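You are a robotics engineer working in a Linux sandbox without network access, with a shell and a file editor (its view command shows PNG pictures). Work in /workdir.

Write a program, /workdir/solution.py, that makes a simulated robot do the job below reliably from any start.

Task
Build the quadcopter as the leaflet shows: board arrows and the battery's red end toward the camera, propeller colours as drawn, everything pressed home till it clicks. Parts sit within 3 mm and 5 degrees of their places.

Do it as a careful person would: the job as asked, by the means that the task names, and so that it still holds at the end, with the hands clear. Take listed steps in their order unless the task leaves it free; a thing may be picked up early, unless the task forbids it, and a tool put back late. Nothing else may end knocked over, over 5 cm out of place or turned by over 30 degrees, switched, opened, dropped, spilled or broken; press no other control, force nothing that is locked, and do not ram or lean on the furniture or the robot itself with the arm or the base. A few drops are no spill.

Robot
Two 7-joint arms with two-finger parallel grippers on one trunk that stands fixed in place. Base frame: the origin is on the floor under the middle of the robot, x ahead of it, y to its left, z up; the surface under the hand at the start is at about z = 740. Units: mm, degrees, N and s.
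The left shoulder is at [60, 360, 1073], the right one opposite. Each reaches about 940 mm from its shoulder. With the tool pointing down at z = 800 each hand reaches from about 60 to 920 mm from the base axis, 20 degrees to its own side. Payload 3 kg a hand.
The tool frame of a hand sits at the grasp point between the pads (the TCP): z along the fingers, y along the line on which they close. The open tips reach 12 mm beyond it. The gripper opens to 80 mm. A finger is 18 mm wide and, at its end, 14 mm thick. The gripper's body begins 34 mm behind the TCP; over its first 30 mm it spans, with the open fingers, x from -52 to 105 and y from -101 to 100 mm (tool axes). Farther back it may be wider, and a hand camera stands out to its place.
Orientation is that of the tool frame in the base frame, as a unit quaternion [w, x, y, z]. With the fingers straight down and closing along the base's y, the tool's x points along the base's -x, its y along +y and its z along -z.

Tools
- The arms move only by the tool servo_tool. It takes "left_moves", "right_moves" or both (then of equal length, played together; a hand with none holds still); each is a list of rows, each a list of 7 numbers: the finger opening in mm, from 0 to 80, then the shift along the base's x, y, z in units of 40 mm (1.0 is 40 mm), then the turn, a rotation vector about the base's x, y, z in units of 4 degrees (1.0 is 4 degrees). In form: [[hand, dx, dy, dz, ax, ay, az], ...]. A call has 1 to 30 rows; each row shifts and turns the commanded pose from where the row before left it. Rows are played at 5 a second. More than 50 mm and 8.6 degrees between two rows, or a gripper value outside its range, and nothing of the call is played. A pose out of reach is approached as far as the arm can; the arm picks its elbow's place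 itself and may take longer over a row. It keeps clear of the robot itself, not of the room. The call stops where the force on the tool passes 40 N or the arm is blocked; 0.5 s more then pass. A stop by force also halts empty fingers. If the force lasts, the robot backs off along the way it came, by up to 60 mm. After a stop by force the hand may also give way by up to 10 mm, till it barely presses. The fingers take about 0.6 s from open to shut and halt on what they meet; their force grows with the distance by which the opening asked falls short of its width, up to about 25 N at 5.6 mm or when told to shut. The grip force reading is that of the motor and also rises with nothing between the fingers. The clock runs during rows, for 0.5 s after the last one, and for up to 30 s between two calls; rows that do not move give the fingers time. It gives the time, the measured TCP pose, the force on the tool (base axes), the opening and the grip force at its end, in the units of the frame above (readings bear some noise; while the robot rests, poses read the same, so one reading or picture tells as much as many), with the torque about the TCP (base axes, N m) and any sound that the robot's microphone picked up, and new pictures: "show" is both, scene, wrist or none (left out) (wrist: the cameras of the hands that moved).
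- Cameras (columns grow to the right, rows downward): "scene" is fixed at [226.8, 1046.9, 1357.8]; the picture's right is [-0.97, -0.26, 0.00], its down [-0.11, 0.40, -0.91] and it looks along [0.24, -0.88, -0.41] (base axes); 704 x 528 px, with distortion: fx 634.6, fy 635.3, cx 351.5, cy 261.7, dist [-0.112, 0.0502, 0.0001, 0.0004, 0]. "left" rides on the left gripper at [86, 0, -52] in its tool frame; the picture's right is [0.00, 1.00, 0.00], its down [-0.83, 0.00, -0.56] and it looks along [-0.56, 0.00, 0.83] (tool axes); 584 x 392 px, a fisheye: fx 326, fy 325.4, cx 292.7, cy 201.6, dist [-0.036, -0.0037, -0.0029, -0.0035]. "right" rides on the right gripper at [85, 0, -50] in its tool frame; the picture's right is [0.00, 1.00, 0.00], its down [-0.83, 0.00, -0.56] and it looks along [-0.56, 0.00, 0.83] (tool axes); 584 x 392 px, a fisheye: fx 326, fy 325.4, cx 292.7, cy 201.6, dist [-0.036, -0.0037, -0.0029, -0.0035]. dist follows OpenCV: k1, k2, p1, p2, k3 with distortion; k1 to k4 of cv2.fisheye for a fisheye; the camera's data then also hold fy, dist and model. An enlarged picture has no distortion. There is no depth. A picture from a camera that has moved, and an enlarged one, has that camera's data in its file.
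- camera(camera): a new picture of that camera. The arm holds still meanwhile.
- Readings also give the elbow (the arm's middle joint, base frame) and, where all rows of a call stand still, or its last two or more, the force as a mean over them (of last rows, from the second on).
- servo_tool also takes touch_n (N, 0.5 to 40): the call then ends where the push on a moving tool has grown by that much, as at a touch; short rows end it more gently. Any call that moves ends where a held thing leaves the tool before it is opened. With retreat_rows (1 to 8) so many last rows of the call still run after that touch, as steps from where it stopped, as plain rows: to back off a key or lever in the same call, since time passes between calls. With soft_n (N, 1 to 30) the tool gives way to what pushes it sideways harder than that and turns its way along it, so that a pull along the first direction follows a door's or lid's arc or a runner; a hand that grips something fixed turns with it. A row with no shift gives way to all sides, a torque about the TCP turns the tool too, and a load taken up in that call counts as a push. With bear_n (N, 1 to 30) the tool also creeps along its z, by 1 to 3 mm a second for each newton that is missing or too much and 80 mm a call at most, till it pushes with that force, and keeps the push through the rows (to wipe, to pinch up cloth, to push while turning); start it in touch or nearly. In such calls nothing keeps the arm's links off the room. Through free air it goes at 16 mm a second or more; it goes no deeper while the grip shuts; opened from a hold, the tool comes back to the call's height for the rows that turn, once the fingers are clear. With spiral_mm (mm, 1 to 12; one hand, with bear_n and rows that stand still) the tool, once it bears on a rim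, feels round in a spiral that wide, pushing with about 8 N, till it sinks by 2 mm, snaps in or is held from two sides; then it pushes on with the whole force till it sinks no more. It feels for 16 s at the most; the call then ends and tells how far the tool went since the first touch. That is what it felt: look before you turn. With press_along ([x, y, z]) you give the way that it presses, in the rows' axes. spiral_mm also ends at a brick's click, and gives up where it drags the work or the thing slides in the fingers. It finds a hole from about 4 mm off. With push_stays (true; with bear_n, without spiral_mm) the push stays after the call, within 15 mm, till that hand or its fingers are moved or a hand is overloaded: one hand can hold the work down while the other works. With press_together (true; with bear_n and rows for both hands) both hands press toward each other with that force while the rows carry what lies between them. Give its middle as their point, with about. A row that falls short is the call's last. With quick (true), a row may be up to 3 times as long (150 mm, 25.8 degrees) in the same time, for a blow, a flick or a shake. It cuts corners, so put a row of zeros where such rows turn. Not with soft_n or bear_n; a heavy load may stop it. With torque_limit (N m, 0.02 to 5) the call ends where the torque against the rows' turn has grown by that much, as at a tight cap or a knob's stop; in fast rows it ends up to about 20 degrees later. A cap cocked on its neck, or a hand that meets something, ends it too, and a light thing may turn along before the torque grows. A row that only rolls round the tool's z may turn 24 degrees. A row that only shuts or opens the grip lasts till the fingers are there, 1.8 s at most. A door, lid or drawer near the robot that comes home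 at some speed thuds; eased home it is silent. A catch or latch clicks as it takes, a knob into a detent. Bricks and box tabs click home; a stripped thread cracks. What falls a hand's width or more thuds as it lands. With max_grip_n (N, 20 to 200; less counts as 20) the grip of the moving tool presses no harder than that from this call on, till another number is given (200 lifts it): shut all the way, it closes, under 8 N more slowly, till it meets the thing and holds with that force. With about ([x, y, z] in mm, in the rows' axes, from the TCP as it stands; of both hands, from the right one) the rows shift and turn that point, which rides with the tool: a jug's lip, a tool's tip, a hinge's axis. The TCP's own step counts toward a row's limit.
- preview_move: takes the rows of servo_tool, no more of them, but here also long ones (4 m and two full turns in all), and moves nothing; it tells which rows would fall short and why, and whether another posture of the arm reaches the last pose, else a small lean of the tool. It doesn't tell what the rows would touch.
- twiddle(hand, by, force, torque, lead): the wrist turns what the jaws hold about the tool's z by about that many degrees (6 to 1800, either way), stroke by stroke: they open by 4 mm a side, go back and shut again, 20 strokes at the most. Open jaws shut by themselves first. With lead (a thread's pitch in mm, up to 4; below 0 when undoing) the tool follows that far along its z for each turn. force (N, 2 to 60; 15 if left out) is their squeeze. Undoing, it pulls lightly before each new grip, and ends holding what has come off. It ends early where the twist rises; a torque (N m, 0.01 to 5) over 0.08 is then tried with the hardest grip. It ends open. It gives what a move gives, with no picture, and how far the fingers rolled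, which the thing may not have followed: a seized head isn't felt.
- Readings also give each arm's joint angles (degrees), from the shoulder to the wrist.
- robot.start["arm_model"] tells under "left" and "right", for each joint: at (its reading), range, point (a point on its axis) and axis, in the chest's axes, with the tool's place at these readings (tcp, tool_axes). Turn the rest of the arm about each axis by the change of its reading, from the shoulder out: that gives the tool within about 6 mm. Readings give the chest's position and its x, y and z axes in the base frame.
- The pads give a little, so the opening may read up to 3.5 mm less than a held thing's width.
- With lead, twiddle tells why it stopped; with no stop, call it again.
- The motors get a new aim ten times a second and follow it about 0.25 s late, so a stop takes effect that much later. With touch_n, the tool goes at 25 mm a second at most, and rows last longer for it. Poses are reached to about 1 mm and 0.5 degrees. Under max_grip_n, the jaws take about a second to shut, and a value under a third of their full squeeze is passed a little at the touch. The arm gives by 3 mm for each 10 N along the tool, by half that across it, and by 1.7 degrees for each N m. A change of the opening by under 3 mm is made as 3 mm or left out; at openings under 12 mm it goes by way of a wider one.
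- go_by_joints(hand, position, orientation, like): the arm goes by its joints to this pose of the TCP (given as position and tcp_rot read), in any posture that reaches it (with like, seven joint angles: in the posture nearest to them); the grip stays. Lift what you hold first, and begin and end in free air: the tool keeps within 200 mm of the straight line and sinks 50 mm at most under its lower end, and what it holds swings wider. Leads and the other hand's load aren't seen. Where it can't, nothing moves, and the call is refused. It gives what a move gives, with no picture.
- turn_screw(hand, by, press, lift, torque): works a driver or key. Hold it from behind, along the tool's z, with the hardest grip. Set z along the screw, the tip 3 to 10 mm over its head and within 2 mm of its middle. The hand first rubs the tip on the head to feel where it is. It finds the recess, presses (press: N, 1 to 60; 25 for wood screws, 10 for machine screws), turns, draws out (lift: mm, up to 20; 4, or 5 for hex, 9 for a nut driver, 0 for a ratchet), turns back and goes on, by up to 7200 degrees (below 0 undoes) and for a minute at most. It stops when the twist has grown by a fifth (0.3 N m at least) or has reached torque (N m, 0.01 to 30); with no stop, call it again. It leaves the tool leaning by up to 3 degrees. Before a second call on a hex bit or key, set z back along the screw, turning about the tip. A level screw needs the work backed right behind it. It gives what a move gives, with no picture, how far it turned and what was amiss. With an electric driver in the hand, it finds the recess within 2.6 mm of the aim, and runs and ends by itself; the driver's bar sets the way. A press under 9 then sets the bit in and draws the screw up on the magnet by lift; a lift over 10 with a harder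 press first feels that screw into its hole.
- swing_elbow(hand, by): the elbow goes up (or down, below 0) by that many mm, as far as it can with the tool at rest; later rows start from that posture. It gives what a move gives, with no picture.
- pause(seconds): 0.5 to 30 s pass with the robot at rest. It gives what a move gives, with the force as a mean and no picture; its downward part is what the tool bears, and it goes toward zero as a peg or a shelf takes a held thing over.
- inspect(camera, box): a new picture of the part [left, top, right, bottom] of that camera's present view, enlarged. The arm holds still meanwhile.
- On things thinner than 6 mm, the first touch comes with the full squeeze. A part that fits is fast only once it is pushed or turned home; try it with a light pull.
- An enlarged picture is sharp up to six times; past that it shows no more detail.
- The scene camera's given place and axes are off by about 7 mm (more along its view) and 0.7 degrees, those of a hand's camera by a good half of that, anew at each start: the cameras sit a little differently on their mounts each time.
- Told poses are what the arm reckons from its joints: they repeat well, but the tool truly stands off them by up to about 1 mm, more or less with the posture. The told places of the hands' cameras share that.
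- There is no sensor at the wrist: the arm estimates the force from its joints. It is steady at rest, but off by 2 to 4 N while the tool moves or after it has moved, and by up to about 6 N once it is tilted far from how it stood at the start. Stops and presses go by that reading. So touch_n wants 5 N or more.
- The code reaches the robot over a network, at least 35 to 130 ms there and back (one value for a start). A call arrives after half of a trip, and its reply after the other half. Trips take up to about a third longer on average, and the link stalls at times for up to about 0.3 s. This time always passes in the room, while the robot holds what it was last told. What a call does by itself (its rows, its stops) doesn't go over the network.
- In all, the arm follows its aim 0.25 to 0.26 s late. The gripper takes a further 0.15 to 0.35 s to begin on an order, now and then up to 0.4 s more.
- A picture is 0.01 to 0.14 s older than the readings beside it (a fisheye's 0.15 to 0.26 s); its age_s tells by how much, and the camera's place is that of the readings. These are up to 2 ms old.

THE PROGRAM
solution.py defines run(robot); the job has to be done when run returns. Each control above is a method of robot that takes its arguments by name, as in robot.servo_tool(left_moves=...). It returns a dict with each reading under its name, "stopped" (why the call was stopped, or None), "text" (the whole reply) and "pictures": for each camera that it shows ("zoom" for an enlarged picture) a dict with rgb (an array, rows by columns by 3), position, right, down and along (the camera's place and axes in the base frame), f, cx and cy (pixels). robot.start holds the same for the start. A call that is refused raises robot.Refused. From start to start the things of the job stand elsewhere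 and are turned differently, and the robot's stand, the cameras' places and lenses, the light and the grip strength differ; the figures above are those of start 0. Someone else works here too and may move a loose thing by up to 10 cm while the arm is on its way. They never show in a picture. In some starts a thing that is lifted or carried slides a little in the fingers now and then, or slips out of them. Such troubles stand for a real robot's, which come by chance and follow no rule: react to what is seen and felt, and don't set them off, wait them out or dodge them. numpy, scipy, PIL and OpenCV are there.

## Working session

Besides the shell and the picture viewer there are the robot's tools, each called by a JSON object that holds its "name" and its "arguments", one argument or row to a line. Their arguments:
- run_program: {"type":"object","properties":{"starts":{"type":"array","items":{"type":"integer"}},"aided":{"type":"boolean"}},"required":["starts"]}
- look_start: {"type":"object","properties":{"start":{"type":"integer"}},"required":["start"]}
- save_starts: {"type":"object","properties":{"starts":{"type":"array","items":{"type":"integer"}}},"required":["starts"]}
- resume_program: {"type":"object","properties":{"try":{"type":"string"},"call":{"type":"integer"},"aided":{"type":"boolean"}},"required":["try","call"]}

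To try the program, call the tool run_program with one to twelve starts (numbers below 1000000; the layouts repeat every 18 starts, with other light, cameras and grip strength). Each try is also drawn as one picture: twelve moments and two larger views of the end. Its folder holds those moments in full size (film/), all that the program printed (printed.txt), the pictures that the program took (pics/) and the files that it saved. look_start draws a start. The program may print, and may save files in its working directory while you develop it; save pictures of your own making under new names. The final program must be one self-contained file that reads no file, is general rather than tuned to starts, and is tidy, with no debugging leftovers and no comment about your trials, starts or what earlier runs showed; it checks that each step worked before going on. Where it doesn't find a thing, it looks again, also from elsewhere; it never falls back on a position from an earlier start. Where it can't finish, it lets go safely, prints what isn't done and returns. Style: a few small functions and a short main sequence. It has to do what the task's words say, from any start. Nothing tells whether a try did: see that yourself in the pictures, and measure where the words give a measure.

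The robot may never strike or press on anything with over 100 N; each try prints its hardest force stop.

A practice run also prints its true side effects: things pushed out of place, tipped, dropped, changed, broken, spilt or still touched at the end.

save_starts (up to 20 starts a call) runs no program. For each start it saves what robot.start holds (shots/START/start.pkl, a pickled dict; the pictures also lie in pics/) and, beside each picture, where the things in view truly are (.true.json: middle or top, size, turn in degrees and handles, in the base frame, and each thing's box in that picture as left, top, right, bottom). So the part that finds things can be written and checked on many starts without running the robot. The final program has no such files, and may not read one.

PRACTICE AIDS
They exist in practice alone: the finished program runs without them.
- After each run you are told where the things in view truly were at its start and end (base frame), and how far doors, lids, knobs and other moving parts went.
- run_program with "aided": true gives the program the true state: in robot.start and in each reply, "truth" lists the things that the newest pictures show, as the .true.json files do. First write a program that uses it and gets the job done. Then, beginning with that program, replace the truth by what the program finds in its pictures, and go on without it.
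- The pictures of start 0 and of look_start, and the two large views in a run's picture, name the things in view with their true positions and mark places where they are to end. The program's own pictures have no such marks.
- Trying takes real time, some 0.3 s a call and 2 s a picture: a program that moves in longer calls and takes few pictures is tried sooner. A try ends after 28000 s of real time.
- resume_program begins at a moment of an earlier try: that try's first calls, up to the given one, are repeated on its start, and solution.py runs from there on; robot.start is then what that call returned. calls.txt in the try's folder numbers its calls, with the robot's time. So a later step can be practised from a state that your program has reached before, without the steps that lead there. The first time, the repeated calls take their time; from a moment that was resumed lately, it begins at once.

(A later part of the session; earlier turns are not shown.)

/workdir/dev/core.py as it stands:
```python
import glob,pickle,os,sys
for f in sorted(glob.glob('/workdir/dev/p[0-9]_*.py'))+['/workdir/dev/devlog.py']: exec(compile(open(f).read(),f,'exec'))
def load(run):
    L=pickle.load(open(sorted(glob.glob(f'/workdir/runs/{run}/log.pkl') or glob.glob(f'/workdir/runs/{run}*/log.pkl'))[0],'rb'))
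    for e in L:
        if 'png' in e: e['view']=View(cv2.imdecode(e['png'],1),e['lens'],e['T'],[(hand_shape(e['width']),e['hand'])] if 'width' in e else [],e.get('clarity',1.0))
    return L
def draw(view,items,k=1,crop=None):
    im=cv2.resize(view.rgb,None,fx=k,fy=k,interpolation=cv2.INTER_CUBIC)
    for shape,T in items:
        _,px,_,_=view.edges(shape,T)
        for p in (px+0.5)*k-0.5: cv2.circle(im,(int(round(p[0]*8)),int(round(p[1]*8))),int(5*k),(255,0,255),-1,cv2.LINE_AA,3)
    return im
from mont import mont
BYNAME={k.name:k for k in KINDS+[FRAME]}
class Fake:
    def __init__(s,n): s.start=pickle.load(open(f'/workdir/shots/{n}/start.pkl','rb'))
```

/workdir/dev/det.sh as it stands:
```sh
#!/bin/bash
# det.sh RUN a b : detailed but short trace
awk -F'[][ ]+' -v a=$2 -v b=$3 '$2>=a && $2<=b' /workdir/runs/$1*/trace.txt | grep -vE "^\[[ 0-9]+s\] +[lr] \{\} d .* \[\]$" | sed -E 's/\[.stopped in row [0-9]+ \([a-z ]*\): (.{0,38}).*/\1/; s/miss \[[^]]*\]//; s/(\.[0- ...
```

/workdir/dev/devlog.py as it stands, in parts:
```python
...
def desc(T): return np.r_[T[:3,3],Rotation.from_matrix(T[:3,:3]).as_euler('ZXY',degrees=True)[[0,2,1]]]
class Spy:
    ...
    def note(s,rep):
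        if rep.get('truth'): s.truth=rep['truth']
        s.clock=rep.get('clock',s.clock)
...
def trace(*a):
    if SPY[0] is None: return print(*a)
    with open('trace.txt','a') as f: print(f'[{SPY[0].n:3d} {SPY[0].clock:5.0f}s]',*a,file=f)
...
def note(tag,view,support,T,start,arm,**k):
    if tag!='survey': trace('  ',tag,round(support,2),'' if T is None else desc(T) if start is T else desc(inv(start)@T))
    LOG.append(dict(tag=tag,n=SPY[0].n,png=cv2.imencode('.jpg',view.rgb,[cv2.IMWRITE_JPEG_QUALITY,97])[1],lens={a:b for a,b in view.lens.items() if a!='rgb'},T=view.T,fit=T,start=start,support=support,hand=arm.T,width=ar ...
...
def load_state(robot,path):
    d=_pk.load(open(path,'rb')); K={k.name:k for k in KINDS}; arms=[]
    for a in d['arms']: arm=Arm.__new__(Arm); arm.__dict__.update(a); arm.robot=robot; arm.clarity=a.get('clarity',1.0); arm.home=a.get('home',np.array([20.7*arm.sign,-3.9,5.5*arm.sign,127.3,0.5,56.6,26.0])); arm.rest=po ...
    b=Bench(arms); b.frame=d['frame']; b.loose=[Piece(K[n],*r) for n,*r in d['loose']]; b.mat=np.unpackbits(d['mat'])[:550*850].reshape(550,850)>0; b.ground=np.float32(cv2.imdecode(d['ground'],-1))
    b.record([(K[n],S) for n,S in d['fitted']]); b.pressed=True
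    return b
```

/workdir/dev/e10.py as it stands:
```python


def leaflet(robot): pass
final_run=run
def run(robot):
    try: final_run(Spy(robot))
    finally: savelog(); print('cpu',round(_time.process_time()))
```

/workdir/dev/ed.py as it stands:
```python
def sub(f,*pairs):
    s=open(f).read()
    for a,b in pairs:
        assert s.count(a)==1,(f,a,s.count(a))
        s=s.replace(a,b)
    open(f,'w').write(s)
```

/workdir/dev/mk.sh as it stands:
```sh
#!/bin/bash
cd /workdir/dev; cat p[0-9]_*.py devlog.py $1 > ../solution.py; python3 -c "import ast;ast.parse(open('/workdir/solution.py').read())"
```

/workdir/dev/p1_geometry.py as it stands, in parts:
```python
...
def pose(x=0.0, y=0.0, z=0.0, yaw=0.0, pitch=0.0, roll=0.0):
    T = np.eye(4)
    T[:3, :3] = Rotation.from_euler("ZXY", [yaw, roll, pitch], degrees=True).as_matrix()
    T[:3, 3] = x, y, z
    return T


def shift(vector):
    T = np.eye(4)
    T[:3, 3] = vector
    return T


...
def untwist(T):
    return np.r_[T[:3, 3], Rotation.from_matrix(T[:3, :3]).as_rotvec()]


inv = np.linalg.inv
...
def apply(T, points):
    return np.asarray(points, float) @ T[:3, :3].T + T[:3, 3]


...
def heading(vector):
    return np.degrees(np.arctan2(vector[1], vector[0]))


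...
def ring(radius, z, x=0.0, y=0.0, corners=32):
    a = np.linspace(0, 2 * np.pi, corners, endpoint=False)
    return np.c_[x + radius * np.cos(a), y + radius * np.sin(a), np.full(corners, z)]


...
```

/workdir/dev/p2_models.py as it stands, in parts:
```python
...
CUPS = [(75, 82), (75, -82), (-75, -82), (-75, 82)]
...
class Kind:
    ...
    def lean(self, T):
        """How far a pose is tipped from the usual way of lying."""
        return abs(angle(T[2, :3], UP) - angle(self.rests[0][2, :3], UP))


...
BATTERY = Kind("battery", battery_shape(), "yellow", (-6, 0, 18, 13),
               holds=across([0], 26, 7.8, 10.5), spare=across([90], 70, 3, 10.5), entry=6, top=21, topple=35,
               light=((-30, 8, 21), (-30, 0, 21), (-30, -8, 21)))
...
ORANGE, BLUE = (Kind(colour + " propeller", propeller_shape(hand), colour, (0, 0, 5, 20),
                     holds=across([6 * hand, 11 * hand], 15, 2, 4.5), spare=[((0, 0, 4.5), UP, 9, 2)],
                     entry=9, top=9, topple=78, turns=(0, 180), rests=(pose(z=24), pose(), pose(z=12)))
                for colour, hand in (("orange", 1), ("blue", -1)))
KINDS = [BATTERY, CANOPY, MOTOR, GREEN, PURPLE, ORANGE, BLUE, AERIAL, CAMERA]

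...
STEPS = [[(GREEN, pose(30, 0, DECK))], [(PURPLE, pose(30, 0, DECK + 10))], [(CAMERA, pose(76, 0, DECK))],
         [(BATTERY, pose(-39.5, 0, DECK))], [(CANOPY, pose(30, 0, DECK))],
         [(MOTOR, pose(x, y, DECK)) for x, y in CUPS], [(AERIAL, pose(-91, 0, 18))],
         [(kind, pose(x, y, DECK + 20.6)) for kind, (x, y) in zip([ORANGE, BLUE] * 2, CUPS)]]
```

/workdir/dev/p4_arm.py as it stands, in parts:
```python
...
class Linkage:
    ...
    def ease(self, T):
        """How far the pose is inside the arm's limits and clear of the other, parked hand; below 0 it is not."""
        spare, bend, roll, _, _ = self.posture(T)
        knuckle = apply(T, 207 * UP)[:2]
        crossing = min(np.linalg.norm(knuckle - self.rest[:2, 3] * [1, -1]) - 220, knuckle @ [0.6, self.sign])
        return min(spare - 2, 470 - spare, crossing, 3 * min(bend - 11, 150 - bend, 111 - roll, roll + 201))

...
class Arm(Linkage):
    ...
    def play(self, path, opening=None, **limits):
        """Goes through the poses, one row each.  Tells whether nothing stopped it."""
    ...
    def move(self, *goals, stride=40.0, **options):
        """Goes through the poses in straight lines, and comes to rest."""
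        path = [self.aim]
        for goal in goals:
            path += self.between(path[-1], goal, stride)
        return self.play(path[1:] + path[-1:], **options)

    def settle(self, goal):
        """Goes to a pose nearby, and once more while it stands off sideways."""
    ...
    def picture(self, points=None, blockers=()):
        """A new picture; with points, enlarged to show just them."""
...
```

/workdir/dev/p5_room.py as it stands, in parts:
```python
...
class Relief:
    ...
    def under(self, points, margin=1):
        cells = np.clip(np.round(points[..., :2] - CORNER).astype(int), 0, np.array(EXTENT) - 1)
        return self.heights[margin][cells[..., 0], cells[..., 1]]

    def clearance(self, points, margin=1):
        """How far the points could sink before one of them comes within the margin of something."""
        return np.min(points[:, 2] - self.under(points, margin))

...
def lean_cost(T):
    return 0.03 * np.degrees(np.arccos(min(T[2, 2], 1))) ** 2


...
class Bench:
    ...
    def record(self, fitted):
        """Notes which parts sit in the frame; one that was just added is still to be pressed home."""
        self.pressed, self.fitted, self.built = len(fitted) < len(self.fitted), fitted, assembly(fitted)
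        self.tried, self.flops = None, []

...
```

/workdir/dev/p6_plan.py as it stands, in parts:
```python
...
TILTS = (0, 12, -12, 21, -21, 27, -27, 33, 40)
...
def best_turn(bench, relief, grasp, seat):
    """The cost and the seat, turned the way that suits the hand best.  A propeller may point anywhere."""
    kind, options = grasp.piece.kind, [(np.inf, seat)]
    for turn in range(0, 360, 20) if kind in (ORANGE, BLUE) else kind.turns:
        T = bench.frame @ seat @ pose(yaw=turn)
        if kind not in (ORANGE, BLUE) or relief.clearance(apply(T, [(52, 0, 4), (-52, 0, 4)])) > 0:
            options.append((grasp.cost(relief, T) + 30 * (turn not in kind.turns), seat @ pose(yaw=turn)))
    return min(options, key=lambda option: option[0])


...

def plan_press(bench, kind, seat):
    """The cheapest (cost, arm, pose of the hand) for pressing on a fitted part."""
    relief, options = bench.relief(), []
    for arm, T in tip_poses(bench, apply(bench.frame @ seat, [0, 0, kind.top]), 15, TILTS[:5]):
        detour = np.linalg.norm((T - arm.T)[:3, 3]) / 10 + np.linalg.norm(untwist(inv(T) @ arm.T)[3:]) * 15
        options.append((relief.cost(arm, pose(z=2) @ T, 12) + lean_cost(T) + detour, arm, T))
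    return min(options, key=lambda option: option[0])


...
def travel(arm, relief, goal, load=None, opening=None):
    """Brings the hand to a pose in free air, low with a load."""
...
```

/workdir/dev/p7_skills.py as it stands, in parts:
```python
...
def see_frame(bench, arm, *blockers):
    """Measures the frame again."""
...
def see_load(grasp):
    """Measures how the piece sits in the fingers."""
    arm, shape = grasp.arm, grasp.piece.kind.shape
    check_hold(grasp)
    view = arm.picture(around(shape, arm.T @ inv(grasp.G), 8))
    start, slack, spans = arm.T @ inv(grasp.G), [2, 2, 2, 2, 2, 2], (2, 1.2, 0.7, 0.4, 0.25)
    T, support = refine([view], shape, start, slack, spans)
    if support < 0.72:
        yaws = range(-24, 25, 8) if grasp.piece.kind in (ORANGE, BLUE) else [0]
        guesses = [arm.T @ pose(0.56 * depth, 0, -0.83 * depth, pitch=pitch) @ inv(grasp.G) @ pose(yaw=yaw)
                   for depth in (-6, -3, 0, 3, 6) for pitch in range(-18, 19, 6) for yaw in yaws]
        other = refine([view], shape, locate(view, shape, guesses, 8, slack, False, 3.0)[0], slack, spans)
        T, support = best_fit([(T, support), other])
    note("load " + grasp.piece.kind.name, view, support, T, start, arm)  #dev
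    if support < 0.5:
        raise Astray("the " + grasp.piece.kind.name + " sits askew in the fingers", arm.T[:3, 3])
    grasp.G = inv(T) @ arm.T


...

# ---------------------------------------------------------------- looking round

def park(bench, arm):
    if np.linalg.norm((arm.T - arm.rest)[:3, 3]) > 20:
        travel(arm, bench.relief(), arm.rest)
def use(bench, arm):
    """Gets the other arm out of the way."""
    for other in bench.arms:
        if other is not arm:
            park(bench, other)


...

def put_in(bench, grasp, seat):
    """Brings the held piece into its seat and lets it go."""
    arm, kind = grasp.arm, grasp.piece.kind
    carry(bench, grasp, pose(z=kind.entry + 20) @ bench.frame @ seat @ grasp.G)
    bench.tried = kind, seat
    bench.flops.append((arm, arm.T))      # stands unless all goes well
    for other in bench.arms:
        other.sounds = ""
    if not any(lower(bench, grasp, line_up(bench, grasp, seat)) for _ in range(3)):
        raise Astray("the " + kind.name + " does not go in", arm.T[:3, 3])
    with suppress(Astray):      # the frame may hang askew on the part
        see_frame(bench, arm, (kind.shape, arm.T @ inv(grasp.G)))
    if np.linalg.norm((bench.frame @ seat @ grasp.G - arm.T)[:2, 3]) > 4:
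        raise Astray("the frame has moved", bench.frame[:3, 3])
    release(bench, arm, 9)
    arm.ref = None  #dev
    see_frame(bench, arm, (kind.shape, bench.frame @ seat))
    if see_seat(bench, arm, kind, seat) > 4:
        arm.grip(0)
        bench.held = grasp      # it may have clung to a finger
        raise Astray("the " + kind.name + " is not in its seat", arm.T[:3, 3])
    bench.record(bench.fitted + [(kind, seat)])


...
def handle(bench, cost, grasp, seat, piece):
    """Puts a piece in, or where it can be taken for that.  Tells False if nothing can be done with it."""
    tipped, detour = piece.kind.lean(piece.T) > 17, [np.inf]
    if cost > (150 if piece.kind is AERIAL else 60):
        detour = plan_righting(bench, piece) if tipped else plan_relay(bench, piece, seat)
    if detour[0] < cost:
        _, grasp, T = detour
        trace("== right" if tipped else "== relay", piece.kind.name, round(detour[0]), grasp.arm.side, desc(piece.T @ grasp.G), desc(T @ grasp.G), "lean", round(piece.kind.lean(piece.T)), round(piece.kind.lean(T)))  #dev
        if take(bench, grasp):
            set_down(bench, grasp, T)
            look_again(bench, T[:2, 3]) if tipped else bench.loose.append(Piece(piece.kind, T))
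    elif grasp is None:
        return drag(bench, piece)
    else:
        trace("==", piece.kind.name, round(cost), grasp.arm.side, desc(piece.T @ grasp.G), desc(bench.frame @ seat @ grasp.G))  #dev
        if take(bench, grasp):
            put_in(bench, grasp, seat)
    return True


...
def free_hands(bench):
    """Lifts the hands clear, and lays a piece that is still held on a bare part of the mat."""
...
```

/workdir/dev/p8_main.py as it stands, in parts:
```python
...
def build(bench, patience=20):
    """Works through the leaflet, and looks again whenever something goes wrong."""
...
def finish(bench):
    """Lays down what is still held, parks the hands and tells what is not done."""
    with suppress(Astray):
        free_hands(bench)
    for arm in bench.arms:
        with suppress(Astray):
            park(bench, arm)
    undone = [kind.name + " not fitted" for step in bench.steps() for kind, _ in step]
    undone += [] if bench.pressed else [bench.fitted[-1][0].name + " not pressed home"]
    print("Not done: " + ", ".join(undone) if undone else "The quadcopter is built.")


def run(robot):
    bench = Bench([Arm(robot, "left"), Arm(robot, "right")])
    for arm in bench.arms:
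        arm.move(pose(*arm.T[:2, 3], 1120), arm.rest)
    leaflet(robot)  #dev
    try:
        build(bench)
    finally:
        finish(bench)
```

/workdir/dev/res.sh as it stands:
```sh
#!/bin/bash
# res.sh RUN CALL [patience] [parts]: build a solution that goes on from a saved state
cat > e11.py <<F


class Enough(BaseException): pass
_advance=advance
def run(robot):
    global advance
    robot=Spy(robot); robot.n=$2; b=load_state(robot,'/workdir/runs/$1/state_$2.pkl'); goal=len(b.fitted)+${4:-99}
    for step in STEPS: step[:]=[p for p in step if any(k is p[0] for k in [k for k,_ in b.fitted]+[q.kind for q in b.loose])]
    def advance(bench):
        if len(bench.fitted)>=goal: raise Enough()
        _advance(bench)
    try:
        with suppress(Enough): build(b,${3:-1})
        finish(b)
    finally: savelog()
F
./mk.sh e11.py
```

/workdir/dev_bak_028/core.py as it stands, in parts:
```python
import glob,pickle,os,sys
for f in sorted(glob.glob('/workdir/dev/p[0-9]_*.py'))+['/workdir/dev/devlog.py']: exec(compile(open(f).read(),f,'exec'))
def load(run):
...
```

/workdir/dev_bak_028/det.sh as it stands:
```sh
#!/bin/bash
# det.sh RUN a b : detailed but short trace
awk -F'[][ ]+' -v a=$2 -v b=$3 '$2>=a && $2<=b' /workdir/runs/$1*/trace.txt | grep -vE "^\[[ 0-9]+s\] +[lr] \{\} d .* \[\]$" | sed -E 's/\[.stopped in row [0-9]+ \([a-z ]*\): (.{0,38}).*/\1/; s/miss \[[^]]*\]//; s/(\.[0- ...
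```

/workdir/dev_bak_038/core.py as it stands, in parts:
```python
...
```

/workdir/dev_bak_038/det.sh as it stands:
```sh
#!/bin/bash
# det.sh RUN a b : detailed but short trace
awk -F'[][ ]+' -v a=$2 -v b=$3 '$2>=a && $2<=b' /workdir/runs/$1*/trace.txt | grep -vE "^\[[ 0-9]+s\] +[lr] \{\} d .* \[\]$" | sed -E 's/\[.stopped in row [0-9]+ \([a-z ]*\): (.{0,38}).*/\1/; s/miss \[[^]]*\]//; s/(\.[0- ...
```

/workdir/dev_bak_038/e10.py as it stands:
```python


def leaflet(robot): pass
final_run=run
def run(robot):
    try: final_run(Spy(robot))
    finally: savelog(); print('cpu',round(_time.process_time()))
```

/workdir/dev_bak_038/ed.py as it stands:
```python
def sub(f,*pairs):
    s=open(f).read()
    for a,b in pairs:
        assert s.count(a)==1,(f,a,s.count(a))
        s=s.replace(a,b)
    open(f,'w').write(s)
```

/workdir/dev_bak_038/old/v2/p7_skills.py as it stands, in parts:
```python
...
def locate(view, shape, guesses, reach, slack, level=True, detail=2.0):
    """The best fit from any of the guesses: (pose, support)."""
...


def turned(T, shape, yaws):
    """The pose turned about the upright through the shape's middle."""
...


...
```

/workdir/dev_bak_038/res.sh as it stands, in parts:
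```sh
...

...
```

View /workdir/pics/leaf.png

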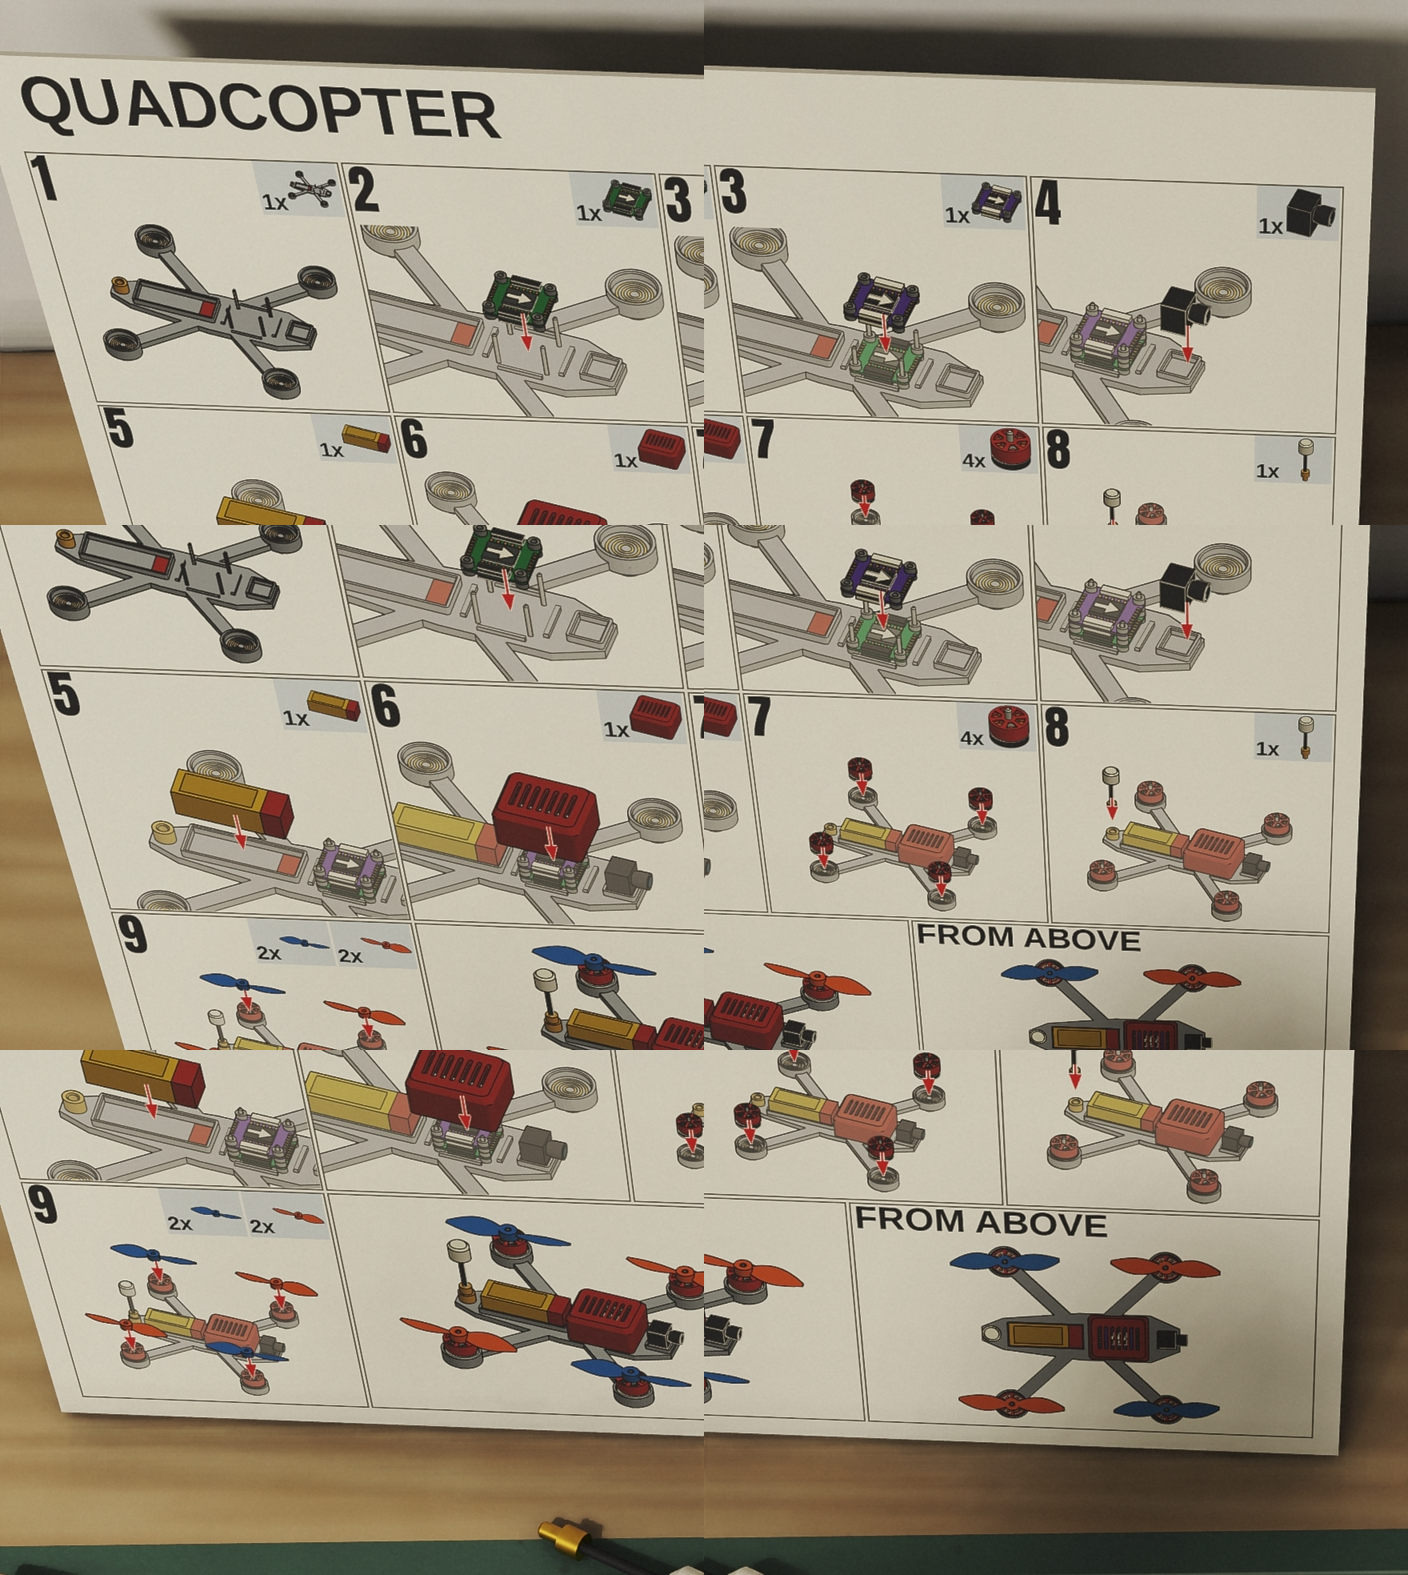

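```bash
cd /workdir/dev; cp -r /workdir/dev /workdir/dev_bak_043 2>/dev/null; python3 - <<'E'
from ed import sub
sub('p2_models.py',("KINDS = [BATTERY","PROPELLERS = ORANGE, BLUE\nKINDS = [BATTERY"),("zip([ORANGE, BLUE] * 2, CUPS)","zip(PROPELLERS * 2, CUPS)"))
sub('p6_plan.py',('''    """The cost and the seat, turned the way that suits the hand best.  A propeller may point anywhere."""
    kind, options = grasp.piece.kind, [(np.inf, seat)]
    for turn in range(0, 360, 20) if kind in (ORANGE, BLUE) else kind.turns:
        T = bench.frame @ seat @ pose(yaw=turn)
        if kind not in (ORANGE, BLUE) or relief.clearance(apply(T, [(52, 0, 4), (-52, 0, 4)])) > 0:
            options.append((grasp.cost(relief, T) + 30 * (turn not in kind.turns), seat @ pose(yaw=turn)))
    return min(options, key=lambda option: option[0])
''','''    """The cost and the seat, turned the way that suits the hand best.  A propeller can be pushed round later."""
    kind = grasp.piece.kind
    return min(((grasp.cost(relief, bench.frame @ seat @ pose(yaw=turn)) + 20 * (turn not in kind.turns), seat @ pose(yaw=turn))
                for turn in (ROUND if kind in PROPELLERS else kind.turns)), key=lambda option: option[0])
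'''),
('''def plan_press(bench, kind, seat):''','''def detour(arm, T):
    return np.linalg.norm((T - arm.T)[:3, 3]) / 10 + np.linalg.norm(untwist(inv(T) @ arm.T)[3:]) * 15


def plan_sweep(bench, kind, seat, turn):
    """The cheapest (cost, arm, path) on which the shut finger tips push a propeller back by a turn to its seat."""
    relief, place, options = bench.relief(), bench.frame @ seat, []
    blades, track = apply(place, kind.shape.points), apply(place, ring(52, 10, corners=360) * [1, np.sign(turn), 1])
    for blade, yaw, tilt in itertools.product((0, 180), range(0, 360, 30), TILTS[:3]):
        hand = pose(yaw=heading(place[:3, 0]) + yaw, pitch=tilt)
        arc = [shift(point) @ hand for point in track[blade:blade + 180]]
        end = next(k for k, T in enumerate(arc) if np.abs(apply(inv(T), blades)[:, :2] / [9, 14]).max(1).min() > 1)
        path = arc[end:end + int(abs(turn)) + 20:4][::-1]
        options += [(np.mean([relief.cost(arm, T, 0) for T in path[::3] + path[-1:]]) + detour(arm, path[0]), arm, path)
                    for arm in bench.arms]
    return min(options, key=lambda option: option[0])


def plan_press(bench, kind, seat):'''),
('''        detour = np.linalg.norm((T - arm.T)[:3, 3]) / 10 + np.linalg.norm(untwist(inv(T) @ arm.T)[3:]) * 15
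        options.append((relief.cost(arm, pose(z=2) @ T, 12) + lean_cost(T) + detour, arm, T))''',
'''        options.append((relief.cost(arm, pose(z=2) @ T, 12) + lean_cost(T) + detour(arm, T), arm, T))'''))
sub('p7_skills.py',("grasp.piece.kind in (ORANGE, BLUE) else [0]","grasp.piece.kind in PROPELLERS else [0]"),
('''

# ---------------------------------------------------------------- looking round
''','''

def see_blades(bench, arm, kind, seat, expected):
    """By how much the propeller on a seat is turned from the way that it is drawn."""
    place = bench.frame @ seat
    view = arm.picture(apply(place, ring(58, 5)), [(bench.built, bench.frame)])
    T, support = locate(view, kind.shape, turned(pose(z=1) @ place, kind.shape, range(0, 180, 3)), 2, [1, 1, 1, 2, 2, 3])
    note("blades " + kind.name, view, support, T, place, arm)  #dev
    return ((heading((inv(place) @ T)[:3, 0]) if support > 0.55 else expected) + 90) % 180 - 90


# ---------------------------------------------------------------- looking round
'''),
('''def put_in(bench, grasp, seat):''','''def point_blades(bench, arm, kind, seat):
    """Pushes a propeller round on its shaft till it points as drawn.  Gives the seat, turned as it then lies."""
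    drawn = shift(seat[:3, 3])
    turn = see_blades(bench, arm, kind, drawn, heading(seat[:3, 0]))
    for _ in range(3):
        cost, arm, path = plan_sweep(bench, kind, drawn, turn) if abs(turn) > 2.5 else (np.inf, arm, None)
        if cost == np.inf:
            break
        trace("sweep", round(turn), round(cost), arm.side, desc(path[0]), desc(path[-1]))  #dev
        path = inv(bench.frame) @ path
        use(bench, arm)
        travel(arm, bench.relief(), pose(z=30) @ bench.frame @ path[0], opening=0)
        see_frame(bench, arm)
        path = list(bench.frame @ path)
        arm.ref = path[-1]  #dev
        if arm.settle(path[0]):
            arm.play(path + path[-1:] * 2, touch_n=9)
        arm.move(pose(z=15) @ arm.aim, pose(z=45) @ arm.aim, stride=10)
        arm.ref = None  #dev
        turn = see_blades(bench, arm, kind, drawn, 0)
        bench.tried = kind, drawn @ pose(yaw=turn)
    return drawn @ pose(yaw=turn)


def put_in(bench, grasp, seat):'''),
("    bench.record(bench.fitted + [(kind, seat)])\n","    bench.record(bench.fitted + [(kind, point_blades(bench, arm, kind, seat) if kind in PROPELLERS else seat)])\n"),
("    tipped, detour = piece.kind.lean(piece.T) > 17, [np.inf]","    tipped, indirect = piece.kind.lean(piece.T) > 17, [np.inf]"),
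("        detour = plan_righting","        indirect = plan_righting"),("    if detour[0] < cost:\n        _, grasp, T = detour","    if indirect[0] < cost:\n        _, grasp, T = indirect"),("round(detour[0])","round(indirect[0])"))
E
cat > t10.py <<'E'
from core import *
import time
for r in sorted(glob.glob('/workdir/runs/04[0]_*'))+sorted(glob.glob('/workdir/runs/038_*')):
    fs=sorted(glob.glob(r+'/state_*.pkl'),key=lambda f:int(f.split('_')[-1][:-4])); b=load_state(None,fs[-1])
    b.record([p for s in STEPS[:7] for p in s]); b.loose=[]; out=[]; t=time.time()
    for kind,seat in STEPS[7]:
        for turn in (-80,-30,30,80):
            c,arm,path=plan_sweep(b,kind,seat,turn); out.append(f'{c:.0f}')
    print(r[-8:],' '.join(out),round(time.time()-t))
E
timeout 560 python3 t10.py
```

```text
tart1080 32 28 32 29 24 28 25 29 12 12 21 20 27 27 27 26 15
tart1081 69 56 68 70 15 19 16 19 8 8 16 16 39 35 37 36 14
tart1082 54 26 59 58 15 19 16 20 9 9 16 16 32 32 26 26 15
tart1084 19 15 19 15 inf 52 32 inf 68 59 44 64 12 15 12 16 14
tart1086 20 16 19 15 34 36 31 37 23 23 36 38 17 17 8 8 15
tart1087 12 17 13 17 39 38 29 34 41 41 36 43 28 32 28 32 14
tart1091 27 23 26 23 42 36 24 44 56 45 33 56 9 9 9 9 15
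tart1093 22 16 19 18 26 28 23 31 29 30 36 36 18 18 9 9 15
tart1095 60 27 61 63 15 19 16 20 9 9 16 16 35 33 31 31 16
tart1097 56 53 56 53 50 50 49 50 53 51 53 52 58 57 47 46 16
tart1009 70 56 68 71 15 19 16 19 8 8 16 16 47 40 38 46 14
tart1011 23 18 inf inf 51 55 49 52 44 42 39 43 17 18 11 11 14
tart1013 57 49 57 59 23 28 20 23 12 12 20 20 44 34 35 40 14
tart1015 34 30 33 30 50 49 44 45 54 51 56 53 27 25 23 23 14
tart1016 48 45 47 46 83 86 25 79 9 9 16 16 38 35 28 30 14
tart1017 36 36 36 39 44 42 36 42 47 46 47 49 52 50 46 50 15
tart1018 42 27 44 42 15 19 16 19 8 8 17 17 37 36 25 29 16
tart1020 29 23 29 25 29 32 27 32 30 28 32 32 21 21 12 12 15
tart1022 34 26 32 30 34 36 32 36 30 31 33 32 57 29 21 53 15
tart1024 inf 29 inf inf 27 29 27 29 23 23 23 23 22 17 19 22 14
```

```bash
cd /workdir/dev; python3 - <<'E'
from ed import sub
sub('p6_plan.py',("ring(52, 10, corners=360)","ring(52, 8, corners=360)"),("range(0, 360, 30), TILTS[:3]):","range(0, 360, 30), TILTS[:6]):"))
E
sed -i "s#for r in sorted.*#for r in ['/workdir/runs/040_start1084','/workdir/runs/038_start1011','/workdir/runs/038_start1024']:#" t10.py; python3 t10.py; ls /workdir/runs/040_start1097/state_4*; ./res.sh 040_start1097 512 6
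```

```text
tart1084 19 15 19 15 inf 52 32 inf 69 59 44 64 12 15 12 16 27
tart1011 23 18 inf inf 52 55 50 52 44 42 39 43 18 18 11 11 25
tart1024 inf 29 inf inf 27 29 27 29 23 23 23 23 22 17 19 22 25
/workdir/runs/040_start1097/state_407.pkl
/workdir/runs/040_start1097/state_440.pkl
/workdir/runs/040_start1097/state_476.pkl
```

{"name": "resume_program", "arguments": {
  "try": "040_start1097",
  "call": 512
}}

```text
start 1097: the program ran to its end; ended at 1007 s after 92 calls; force stops 0; side effects: none; picture: runs/044_start1097/film.png
truly, at the start (base frame, mm): quadcopter frame middle [605.0, 47.0, 760.0], turned -11.0 degrees; green motor board middle [543.0, -225.0, 745.0], turned -152.0 degrees; purple flight board middle [504.0, -319.0, 745.0], turned -141.0 degrees; black camera middle [438.0, -128.0, 751.0], turned 40.0 degrees; yellow flight battery middle [782.0, 6.0, 750.0], turned 46.0 degrees; red canopy middle [513.0, -467.0, 755.0], turned -42.0 degrees; white aerial middle [552.0, 224.0, 747.0], turned 92.0 degrees; quadcopter motor middle [704.0, -110.0, 754.0], turned 134.0 degrees; quadcopter motor middle [445.0, 197.0, 754.0], turned 135.0 degrees; quadcopter motor middle [570.0, -161.0, 754.0], turned -159.0 degrees; quadcopter motor middle [483.0, 297.0, 754.0], turned 127.0 degrees; orange propeller middle [712.0, -240.0, 768.0], turned -100.0 degrees; orange propeller middle [650.0, 260.0, 768.0], turned -80.0 degrees; blue propeller middle [765.0, -253.0, 768.0], turned -101.0 degrees; blue propeller middle [703.0, 274.0, 768.0], turned -77.0 degrees; blue receiver box middle [599.0, 421.0, 748.0], turned 8.0 degrees
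truly, at the end (base frame, mm): quadcopter frame middle [602.0, 48.0, 760.0], turned -11.0 degrees; purple flight board middle [636.0, 41.0, 771.0], turned -11.0 degrees; black camera middle [686.0, 31.0, 767.0], turned -12.0 degrees; yellow flight battery middle [568.0, 55.0, 767.0], turned -11.0 degrees; red canopy middle [636.0, 41.0, 772.0], turned 168.0 degrees; white aerial middle [517.0, 65.0, 793.0], turned 72.0 degrees; quadcopter motor middle [549.0, 142.0, 771.0], turned 165.0 degrees; quadcopter motor middle [696.0, 113.0, 771.0], turned 150.0 degrees; quadcopter motor middle [664.0, -48.0, 771.0], turned -150.0 degrees; quadcopter motor middle [517.0, -18.0, 771.0], turned 101.0 degrees; orange propeller middle [517.0, -18.0, 781.0], turned 169.0 degrees; orange propeller middle [696.0, 113.0, 781.0], turned -11.0 degrees; blue propeller middle [549.0, 142.0, 781.0], turned -10.0 degrees; blue propeller middle [664.0, -48.0, 781.0], turned -11.0 degrees; blue receiver box middle [599.0, 421.0, 748.0], turned 8.0 degrees; brown mailer right inner wall middle [549.0, 531.0, 741.0], turned to -0.0 degrees (shut 90.0, open 0.0)
truly, parts that move: brown mailer right inner wall turns from 90 (shut) to 0 (open) degrees: -0 at the start, -0 to -0 on the way, -0 at the end
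The quadcopter is built.
```

```bash
cd /workdir/dev; ./det.sh 044_start1097 530 604 | grep -vE "swing|walk" | cut -c1-130; cat > t10.py <<'E'
from core import *
for r,i in (('040_start1084',1),('038_start1011',0),('038_start1024',0)):
    fs=sorted(glob.glob('/workdir/runs/'+r+'/state_*.pkl'),key=lambda f:int(f.split('_')[-1][:-4])); b=load_state(None,fs[-1])
    b.record([p for s in STEPS[:7] for p in s]); b.loose=[]; rel=b.relief(); kind,seat=STEPS[7][i]; place=b.frame@seat
    print(r,desc(place)[:4]); 
    print(np.array([rel.under(apply(place,ring(rr,0,corners=18)))-740 for rr in (52,70)]).astype(int))
    for arm in b.arms: print(arm.side,[round(max(arm.ease(pose(*p,yaw,t)) for yaw in range(0,360,30) for t in (0,12,21))) for p in apply(place,ring(52,8,corners=6))])
E
python3 t10.py
```

```text
[530] frame 0.8 [0.2 -0.3 0.0 -0.0 -0.0 -0.0]
[534] r {'touch_n': 6} d [-0.0 1. 8.4] F [-1.6 0.5 2.2] w 13.0 the force on the tool changed by as mu
[535] r {'bear_n': 8} d [0.0 1.1 8.4] F [-3.2 -1.4 8. ] w 13.0
[536] r {'bear_n': 7, 'spiral_mm': 3} d [0.3 0.7 1.4] F [-1.4 1. 0.6] w 13.0 ['the right tool went since the first touch: [0.5, -0
[537] frame 0.8 [0.0 1.0 0.1 -0.6 -0.0 -0.0]
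[540] frame 0.8 [0.3 -0.5 -0.4 0.0 0.0 0.0]
[541] seat blue propeller 0.9 [-0.1 0.1 1.6 0.6 -0.1 -0.6]
[542] blades blue propeller 0.9 [-0.0 0.1 1.3 120.7 -0.3 -0.9]
[542] sweep -59 21 right [535.0 93.1 784.4 78.4 12. 0. ] [594.2 117.5 784.3 78.4 12. 0. ]
[544] frame 0.8 [0.6 0.1 0.2 0.0 -0.0 -0.0]
[545] r {'touch_n': 9} d [-59.7 -23.7 0.5] F [0.3 0.8 1.5] w 0.0
[548] r {'touch_n': 9} d [-0.2 0.2 0.1] F [-0.3 -0.6 -1. ] w 0.0
[550] blades blue propeller 0.9 [-0.5 0.5 1.1 1.3 0.0 0.8 ]
[550] press right 10 [549.6 143.2 797.5 78.4 0. 0. ]
[552] frame 0.8 [-0.7 0.0 0.3 -0.0 0.1 0.0]
[556] r {'touch_n': 6} d [0.2 0.3 0.6 ] F [-1.1 1.5 3.9] w 10.0
[557] r {'bear_n': 15} d [0.1 0.4 0.2 ] F [-1.1 0.2 16. ] w 10.0
[558] r {'bear_n': 23} d [-0.2 -0.1 -1.1 ] F [0.6 2. 23.5] w 10.0 ['heard: snap']
[561] frame 0.8 [-0.1 0.6 0.1 0.1 -0.1 -0.0]
[561] result blue propeller clicked True 0 0
[561] == orange propeller 33 right [709.2 -238.9 778.1 90.3 0. -0.1 ] [516.2 -16.8 791.1 79.5 -0.0 0.0]
[563] piece orange propeller 0.9 [1.3 -1.9 -0.0 0.0 -0.1 0.1]
[570] took 13.9 15.0
[572] load orange propeller 0.8 [-1.1 0.9 0.3 5.6 0.2 1.0]
[573] frame 0.7 [1.0 -0.6 -0.6 -0.0 0.0 -0.0]
[576] load orange propeller 0.7 [-0.0 -0.0 0.0 0. 0.0 -0. ]
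[577] frame 0.7 [-0.4 -0.0 0.1 0.0 0.0 -0.0]
[579] r {'touch_n': 6} d [0.2 0.2 7.7] F [-0.6 2.2 0.5] w 13.9 the force on the tool changed by as mu
[580] r {'bear_n': 8} d [0.2 0.3 7.6] F [-3.6 -0.1 9.3] w 13.9
[581] r {'bear_n': 7, 'spiral_mm': 3} d [-1.2 -0.5 0.8] F [0.9 2.4 3.8] w 13.9 ['the right tool went since the first touch: [-1.7,
[582] frame 0.7 [-0.3 0.0 -0.0 -0. 0.1 0.2]
[585] frame 0.8 [0.3 -0. 0.0 -0.0 -0.1 -0.1]
[586] seat orange propeller 0.9 [-0.3 0.3 1.6 0.1 -0.1 0.2]
[587] blades orange propeller 0.9 [-0.4 -0.3 1.6 80.1 -0.1 0.3 ]
[587] sweep 80 9 right [527.9 -68.3 784.8 78.5 0. 0. ] [465.0 -23.4 784.8 78.5 0. 0. ]
[589] frame 0.7 [0.3 -0.1 0.0 -0.0 0.0 -0.0]
[590] r {'touch_n': 9} d [63.2 -44.6 -0.0] F [-1.6 2.5 2.3] w 0.0
[591] r {'touch_n': 9} d [0. -0.1 0.0] F [-0.3 -0.5 -0.3] w 0.0
[593] blades orange propeller 0.8 [-0.4 -0.2 1.3 179.9 0.3 -0.8]
[593] press right 6 [517.0 -17.7 798.0 78.5 0. 0. ]
[595] frame 0.7 [-0.2 0.4 0.0 -0.0 0.0 -0.0]
[597] r {'touch_n': 6} d [-0.0 -0.1 0.3] F [1.2 1.2 1.8] w 10.0 the force on the tool changed by as mu
[598] r {'bear_n': 15} d [-0.1 -0.2 -0.0] F [0.9 1.5 15.2] w 10.0
[599] r {'bear_n': 23} d [-0.3 -0.3 -1.1] F [0.6 0.9 22.7] w 10.0 ['heard: snap']
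[602] frame 0.8 [0. -0.3 -0.2 -0.0 -0.1 0.1]
[602] result orange propeller clicked True 0 0
040_start1084 [710.27 138.24 776.31  88.6 ]
[[ 0  0  0  0  0  0  0 15  0  0  0  0 17 25 25  0  0  0]
 [ 0  0  0  0 20 15 46  0  0  0  0 14 36 50 50  0  0  0]]
left [104, 122, 114, 96, 78, 87]
right [9, 43, 67, 60, 23, -8]
038_start1011 [711.79  -2.62 776.29  -4.8 ]
[[58 56  0  0  0  0  0  0  0  0  0 15  0  0  0 17 39 53]
 [83 39 25  0  0  0  0  0  0  0  0  0 46 15 20 28 56 75]]
left [53, 76, 96, 99, 80, 56]
right [50, 55, 75, 97, 98, 79]
038_start1024 [775.36   7.36 776.51 -79.22]
[[ 0  0 20 31 36 31 20  0  0  0  0 15  0  0  0  0  0  0]
 [ 0 14 39 56 61 56 36  0  0  0  0  0 46 15 20  0  0  0]]
left [32, 13, 37, 67, 76, 59]
right [48, 21, 7, 41, 63, 76]
```

```bash
cd /workdir/dev; python3 - <<'E'
from ed import sub
sub('p6_plan.py',('''    blades, track = apply(place, kind.shape.points), apply(place, ring(52, 8, corners=360) * [1, np.sign(turn), 1])
    for blade, yaw, tilt in itertools.product((0, 180), range(0, 360, 30), TILTS[:6]):
        hand = pose(yaw=heading(place[:3, 0]) + yaw, pitch=tilt)
        arc = [shift(point) @ hand for point in track[blade:blade + 180]]
''','''    blades = apply(place, kind.shape.points)
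    for radius, blade, yaw, tilt in itertools.product((50, 36), (0, 180), range(0, 360, 30), TILTS[:4]):
        hand = pose(yaw=heading(place[:3, 0]) + yaw, pitch=tilt)
        track = apply(place, ring(radius, 8, corners=360) * [1, np.sign(turn), 1])
        arc = [shift(point) @ hand for point in track[blade:blade + 180]]
'''),("path = arc[end:end + int(abs(turn)) + 20:4][::-1]","path = arc[end:end + int(abs(turn) + 1100 / radius):4][::-1]"),
('''        options += [(np.mean([relief.cost(arm, T, 0) for T in path[::3] + path[-1:]]) + detour(arm, path[0]), arm, path)
                    for arm in bench.arms]''','''        options += [(np.mean([relief.cost(arm, T, 0) for T in path[::3] + path[-1:]]) + detour(arm, path[0]) + 50 - radius,
                     arm, path) for arm in bench.arms]'''))
E
cat > t10.py <<'E'
from core import *
import time
for r in ['/workdir/runs/040_start1084','/workdir/runs/038_start1011','/workdir/runs/038_start1024']:
    fs=sorted(glob.glob(r+'/state_*.pkl'),key=lambda f:int(f.split('_')[-1][:-4])); b=load_state(None,fs[-1])
    b.record([p for s in STEPS[:7] for p in s]); b.loose=[]; out=[]; t=time.time()
    for kind,seat in STEPS[7][:2]:
        for turn in (-85,-30,30,85):
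            c,arm,path=plan_sweep(b,kind,seat,turn); 
            pl=b.frame@seat; st=np.abs(apply(inv(path[0]),apply(pl@pose(yaw=turn),kind.shape.points))[:,:2])-[9,14]
            out.append(f'{c:.0f}/r{np.linalg.norm((path[0]-pl)[:2,3]):.0f}/gap{st.max(1).min():.0f}')
    print(r[-8:],' '.join(out),round(time.time()-t))
E
python3 t10.py
```

```text
tart1084 20/r50/gap10 15/r50/gap14 19/r50/gap5 15/r50/gap14 86/r36/gap8 52/r36/gap6 32/r50/gap9 91/r36/gap6 17
tart1011 inf/r50/gap17 19/r50/gap8 inf/r50/gap9 inf/r50/gap15 50/r50/gap15 55/r50/gap9 50/r50/gap8 53/r50/gap17 16
tart1024 inf/r50/gap17 28/r50/gap9 43/r36/gap6 inf/r50/gap15 26/r50/gap15 29/r50/gap6 27/r50/gap13 29/r50/gap9 17
```

```bash
cd /workdir/dev; python3 - <<'E'
from ed import sub
sub('p6_plan.py',("+ 20 * (turn not in kind.turns)","+ 30 * (turn not in kind.turns)"))
sub('p8_main.py',("""    with suppress(Astray):
        free_hands(bench)""","""    with suppress(Exception):
        free_hands(bench)"""),("""        with suppress(Astray):
            park""","""        with suppress(Exception):
            park"""),("""    try:
        build(bench)
    finally:
        finish(bench)
""","""    build(bench)
    finish(bench)
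"""))
E
./mk.sh e10.py
```

```text
(no output)
```

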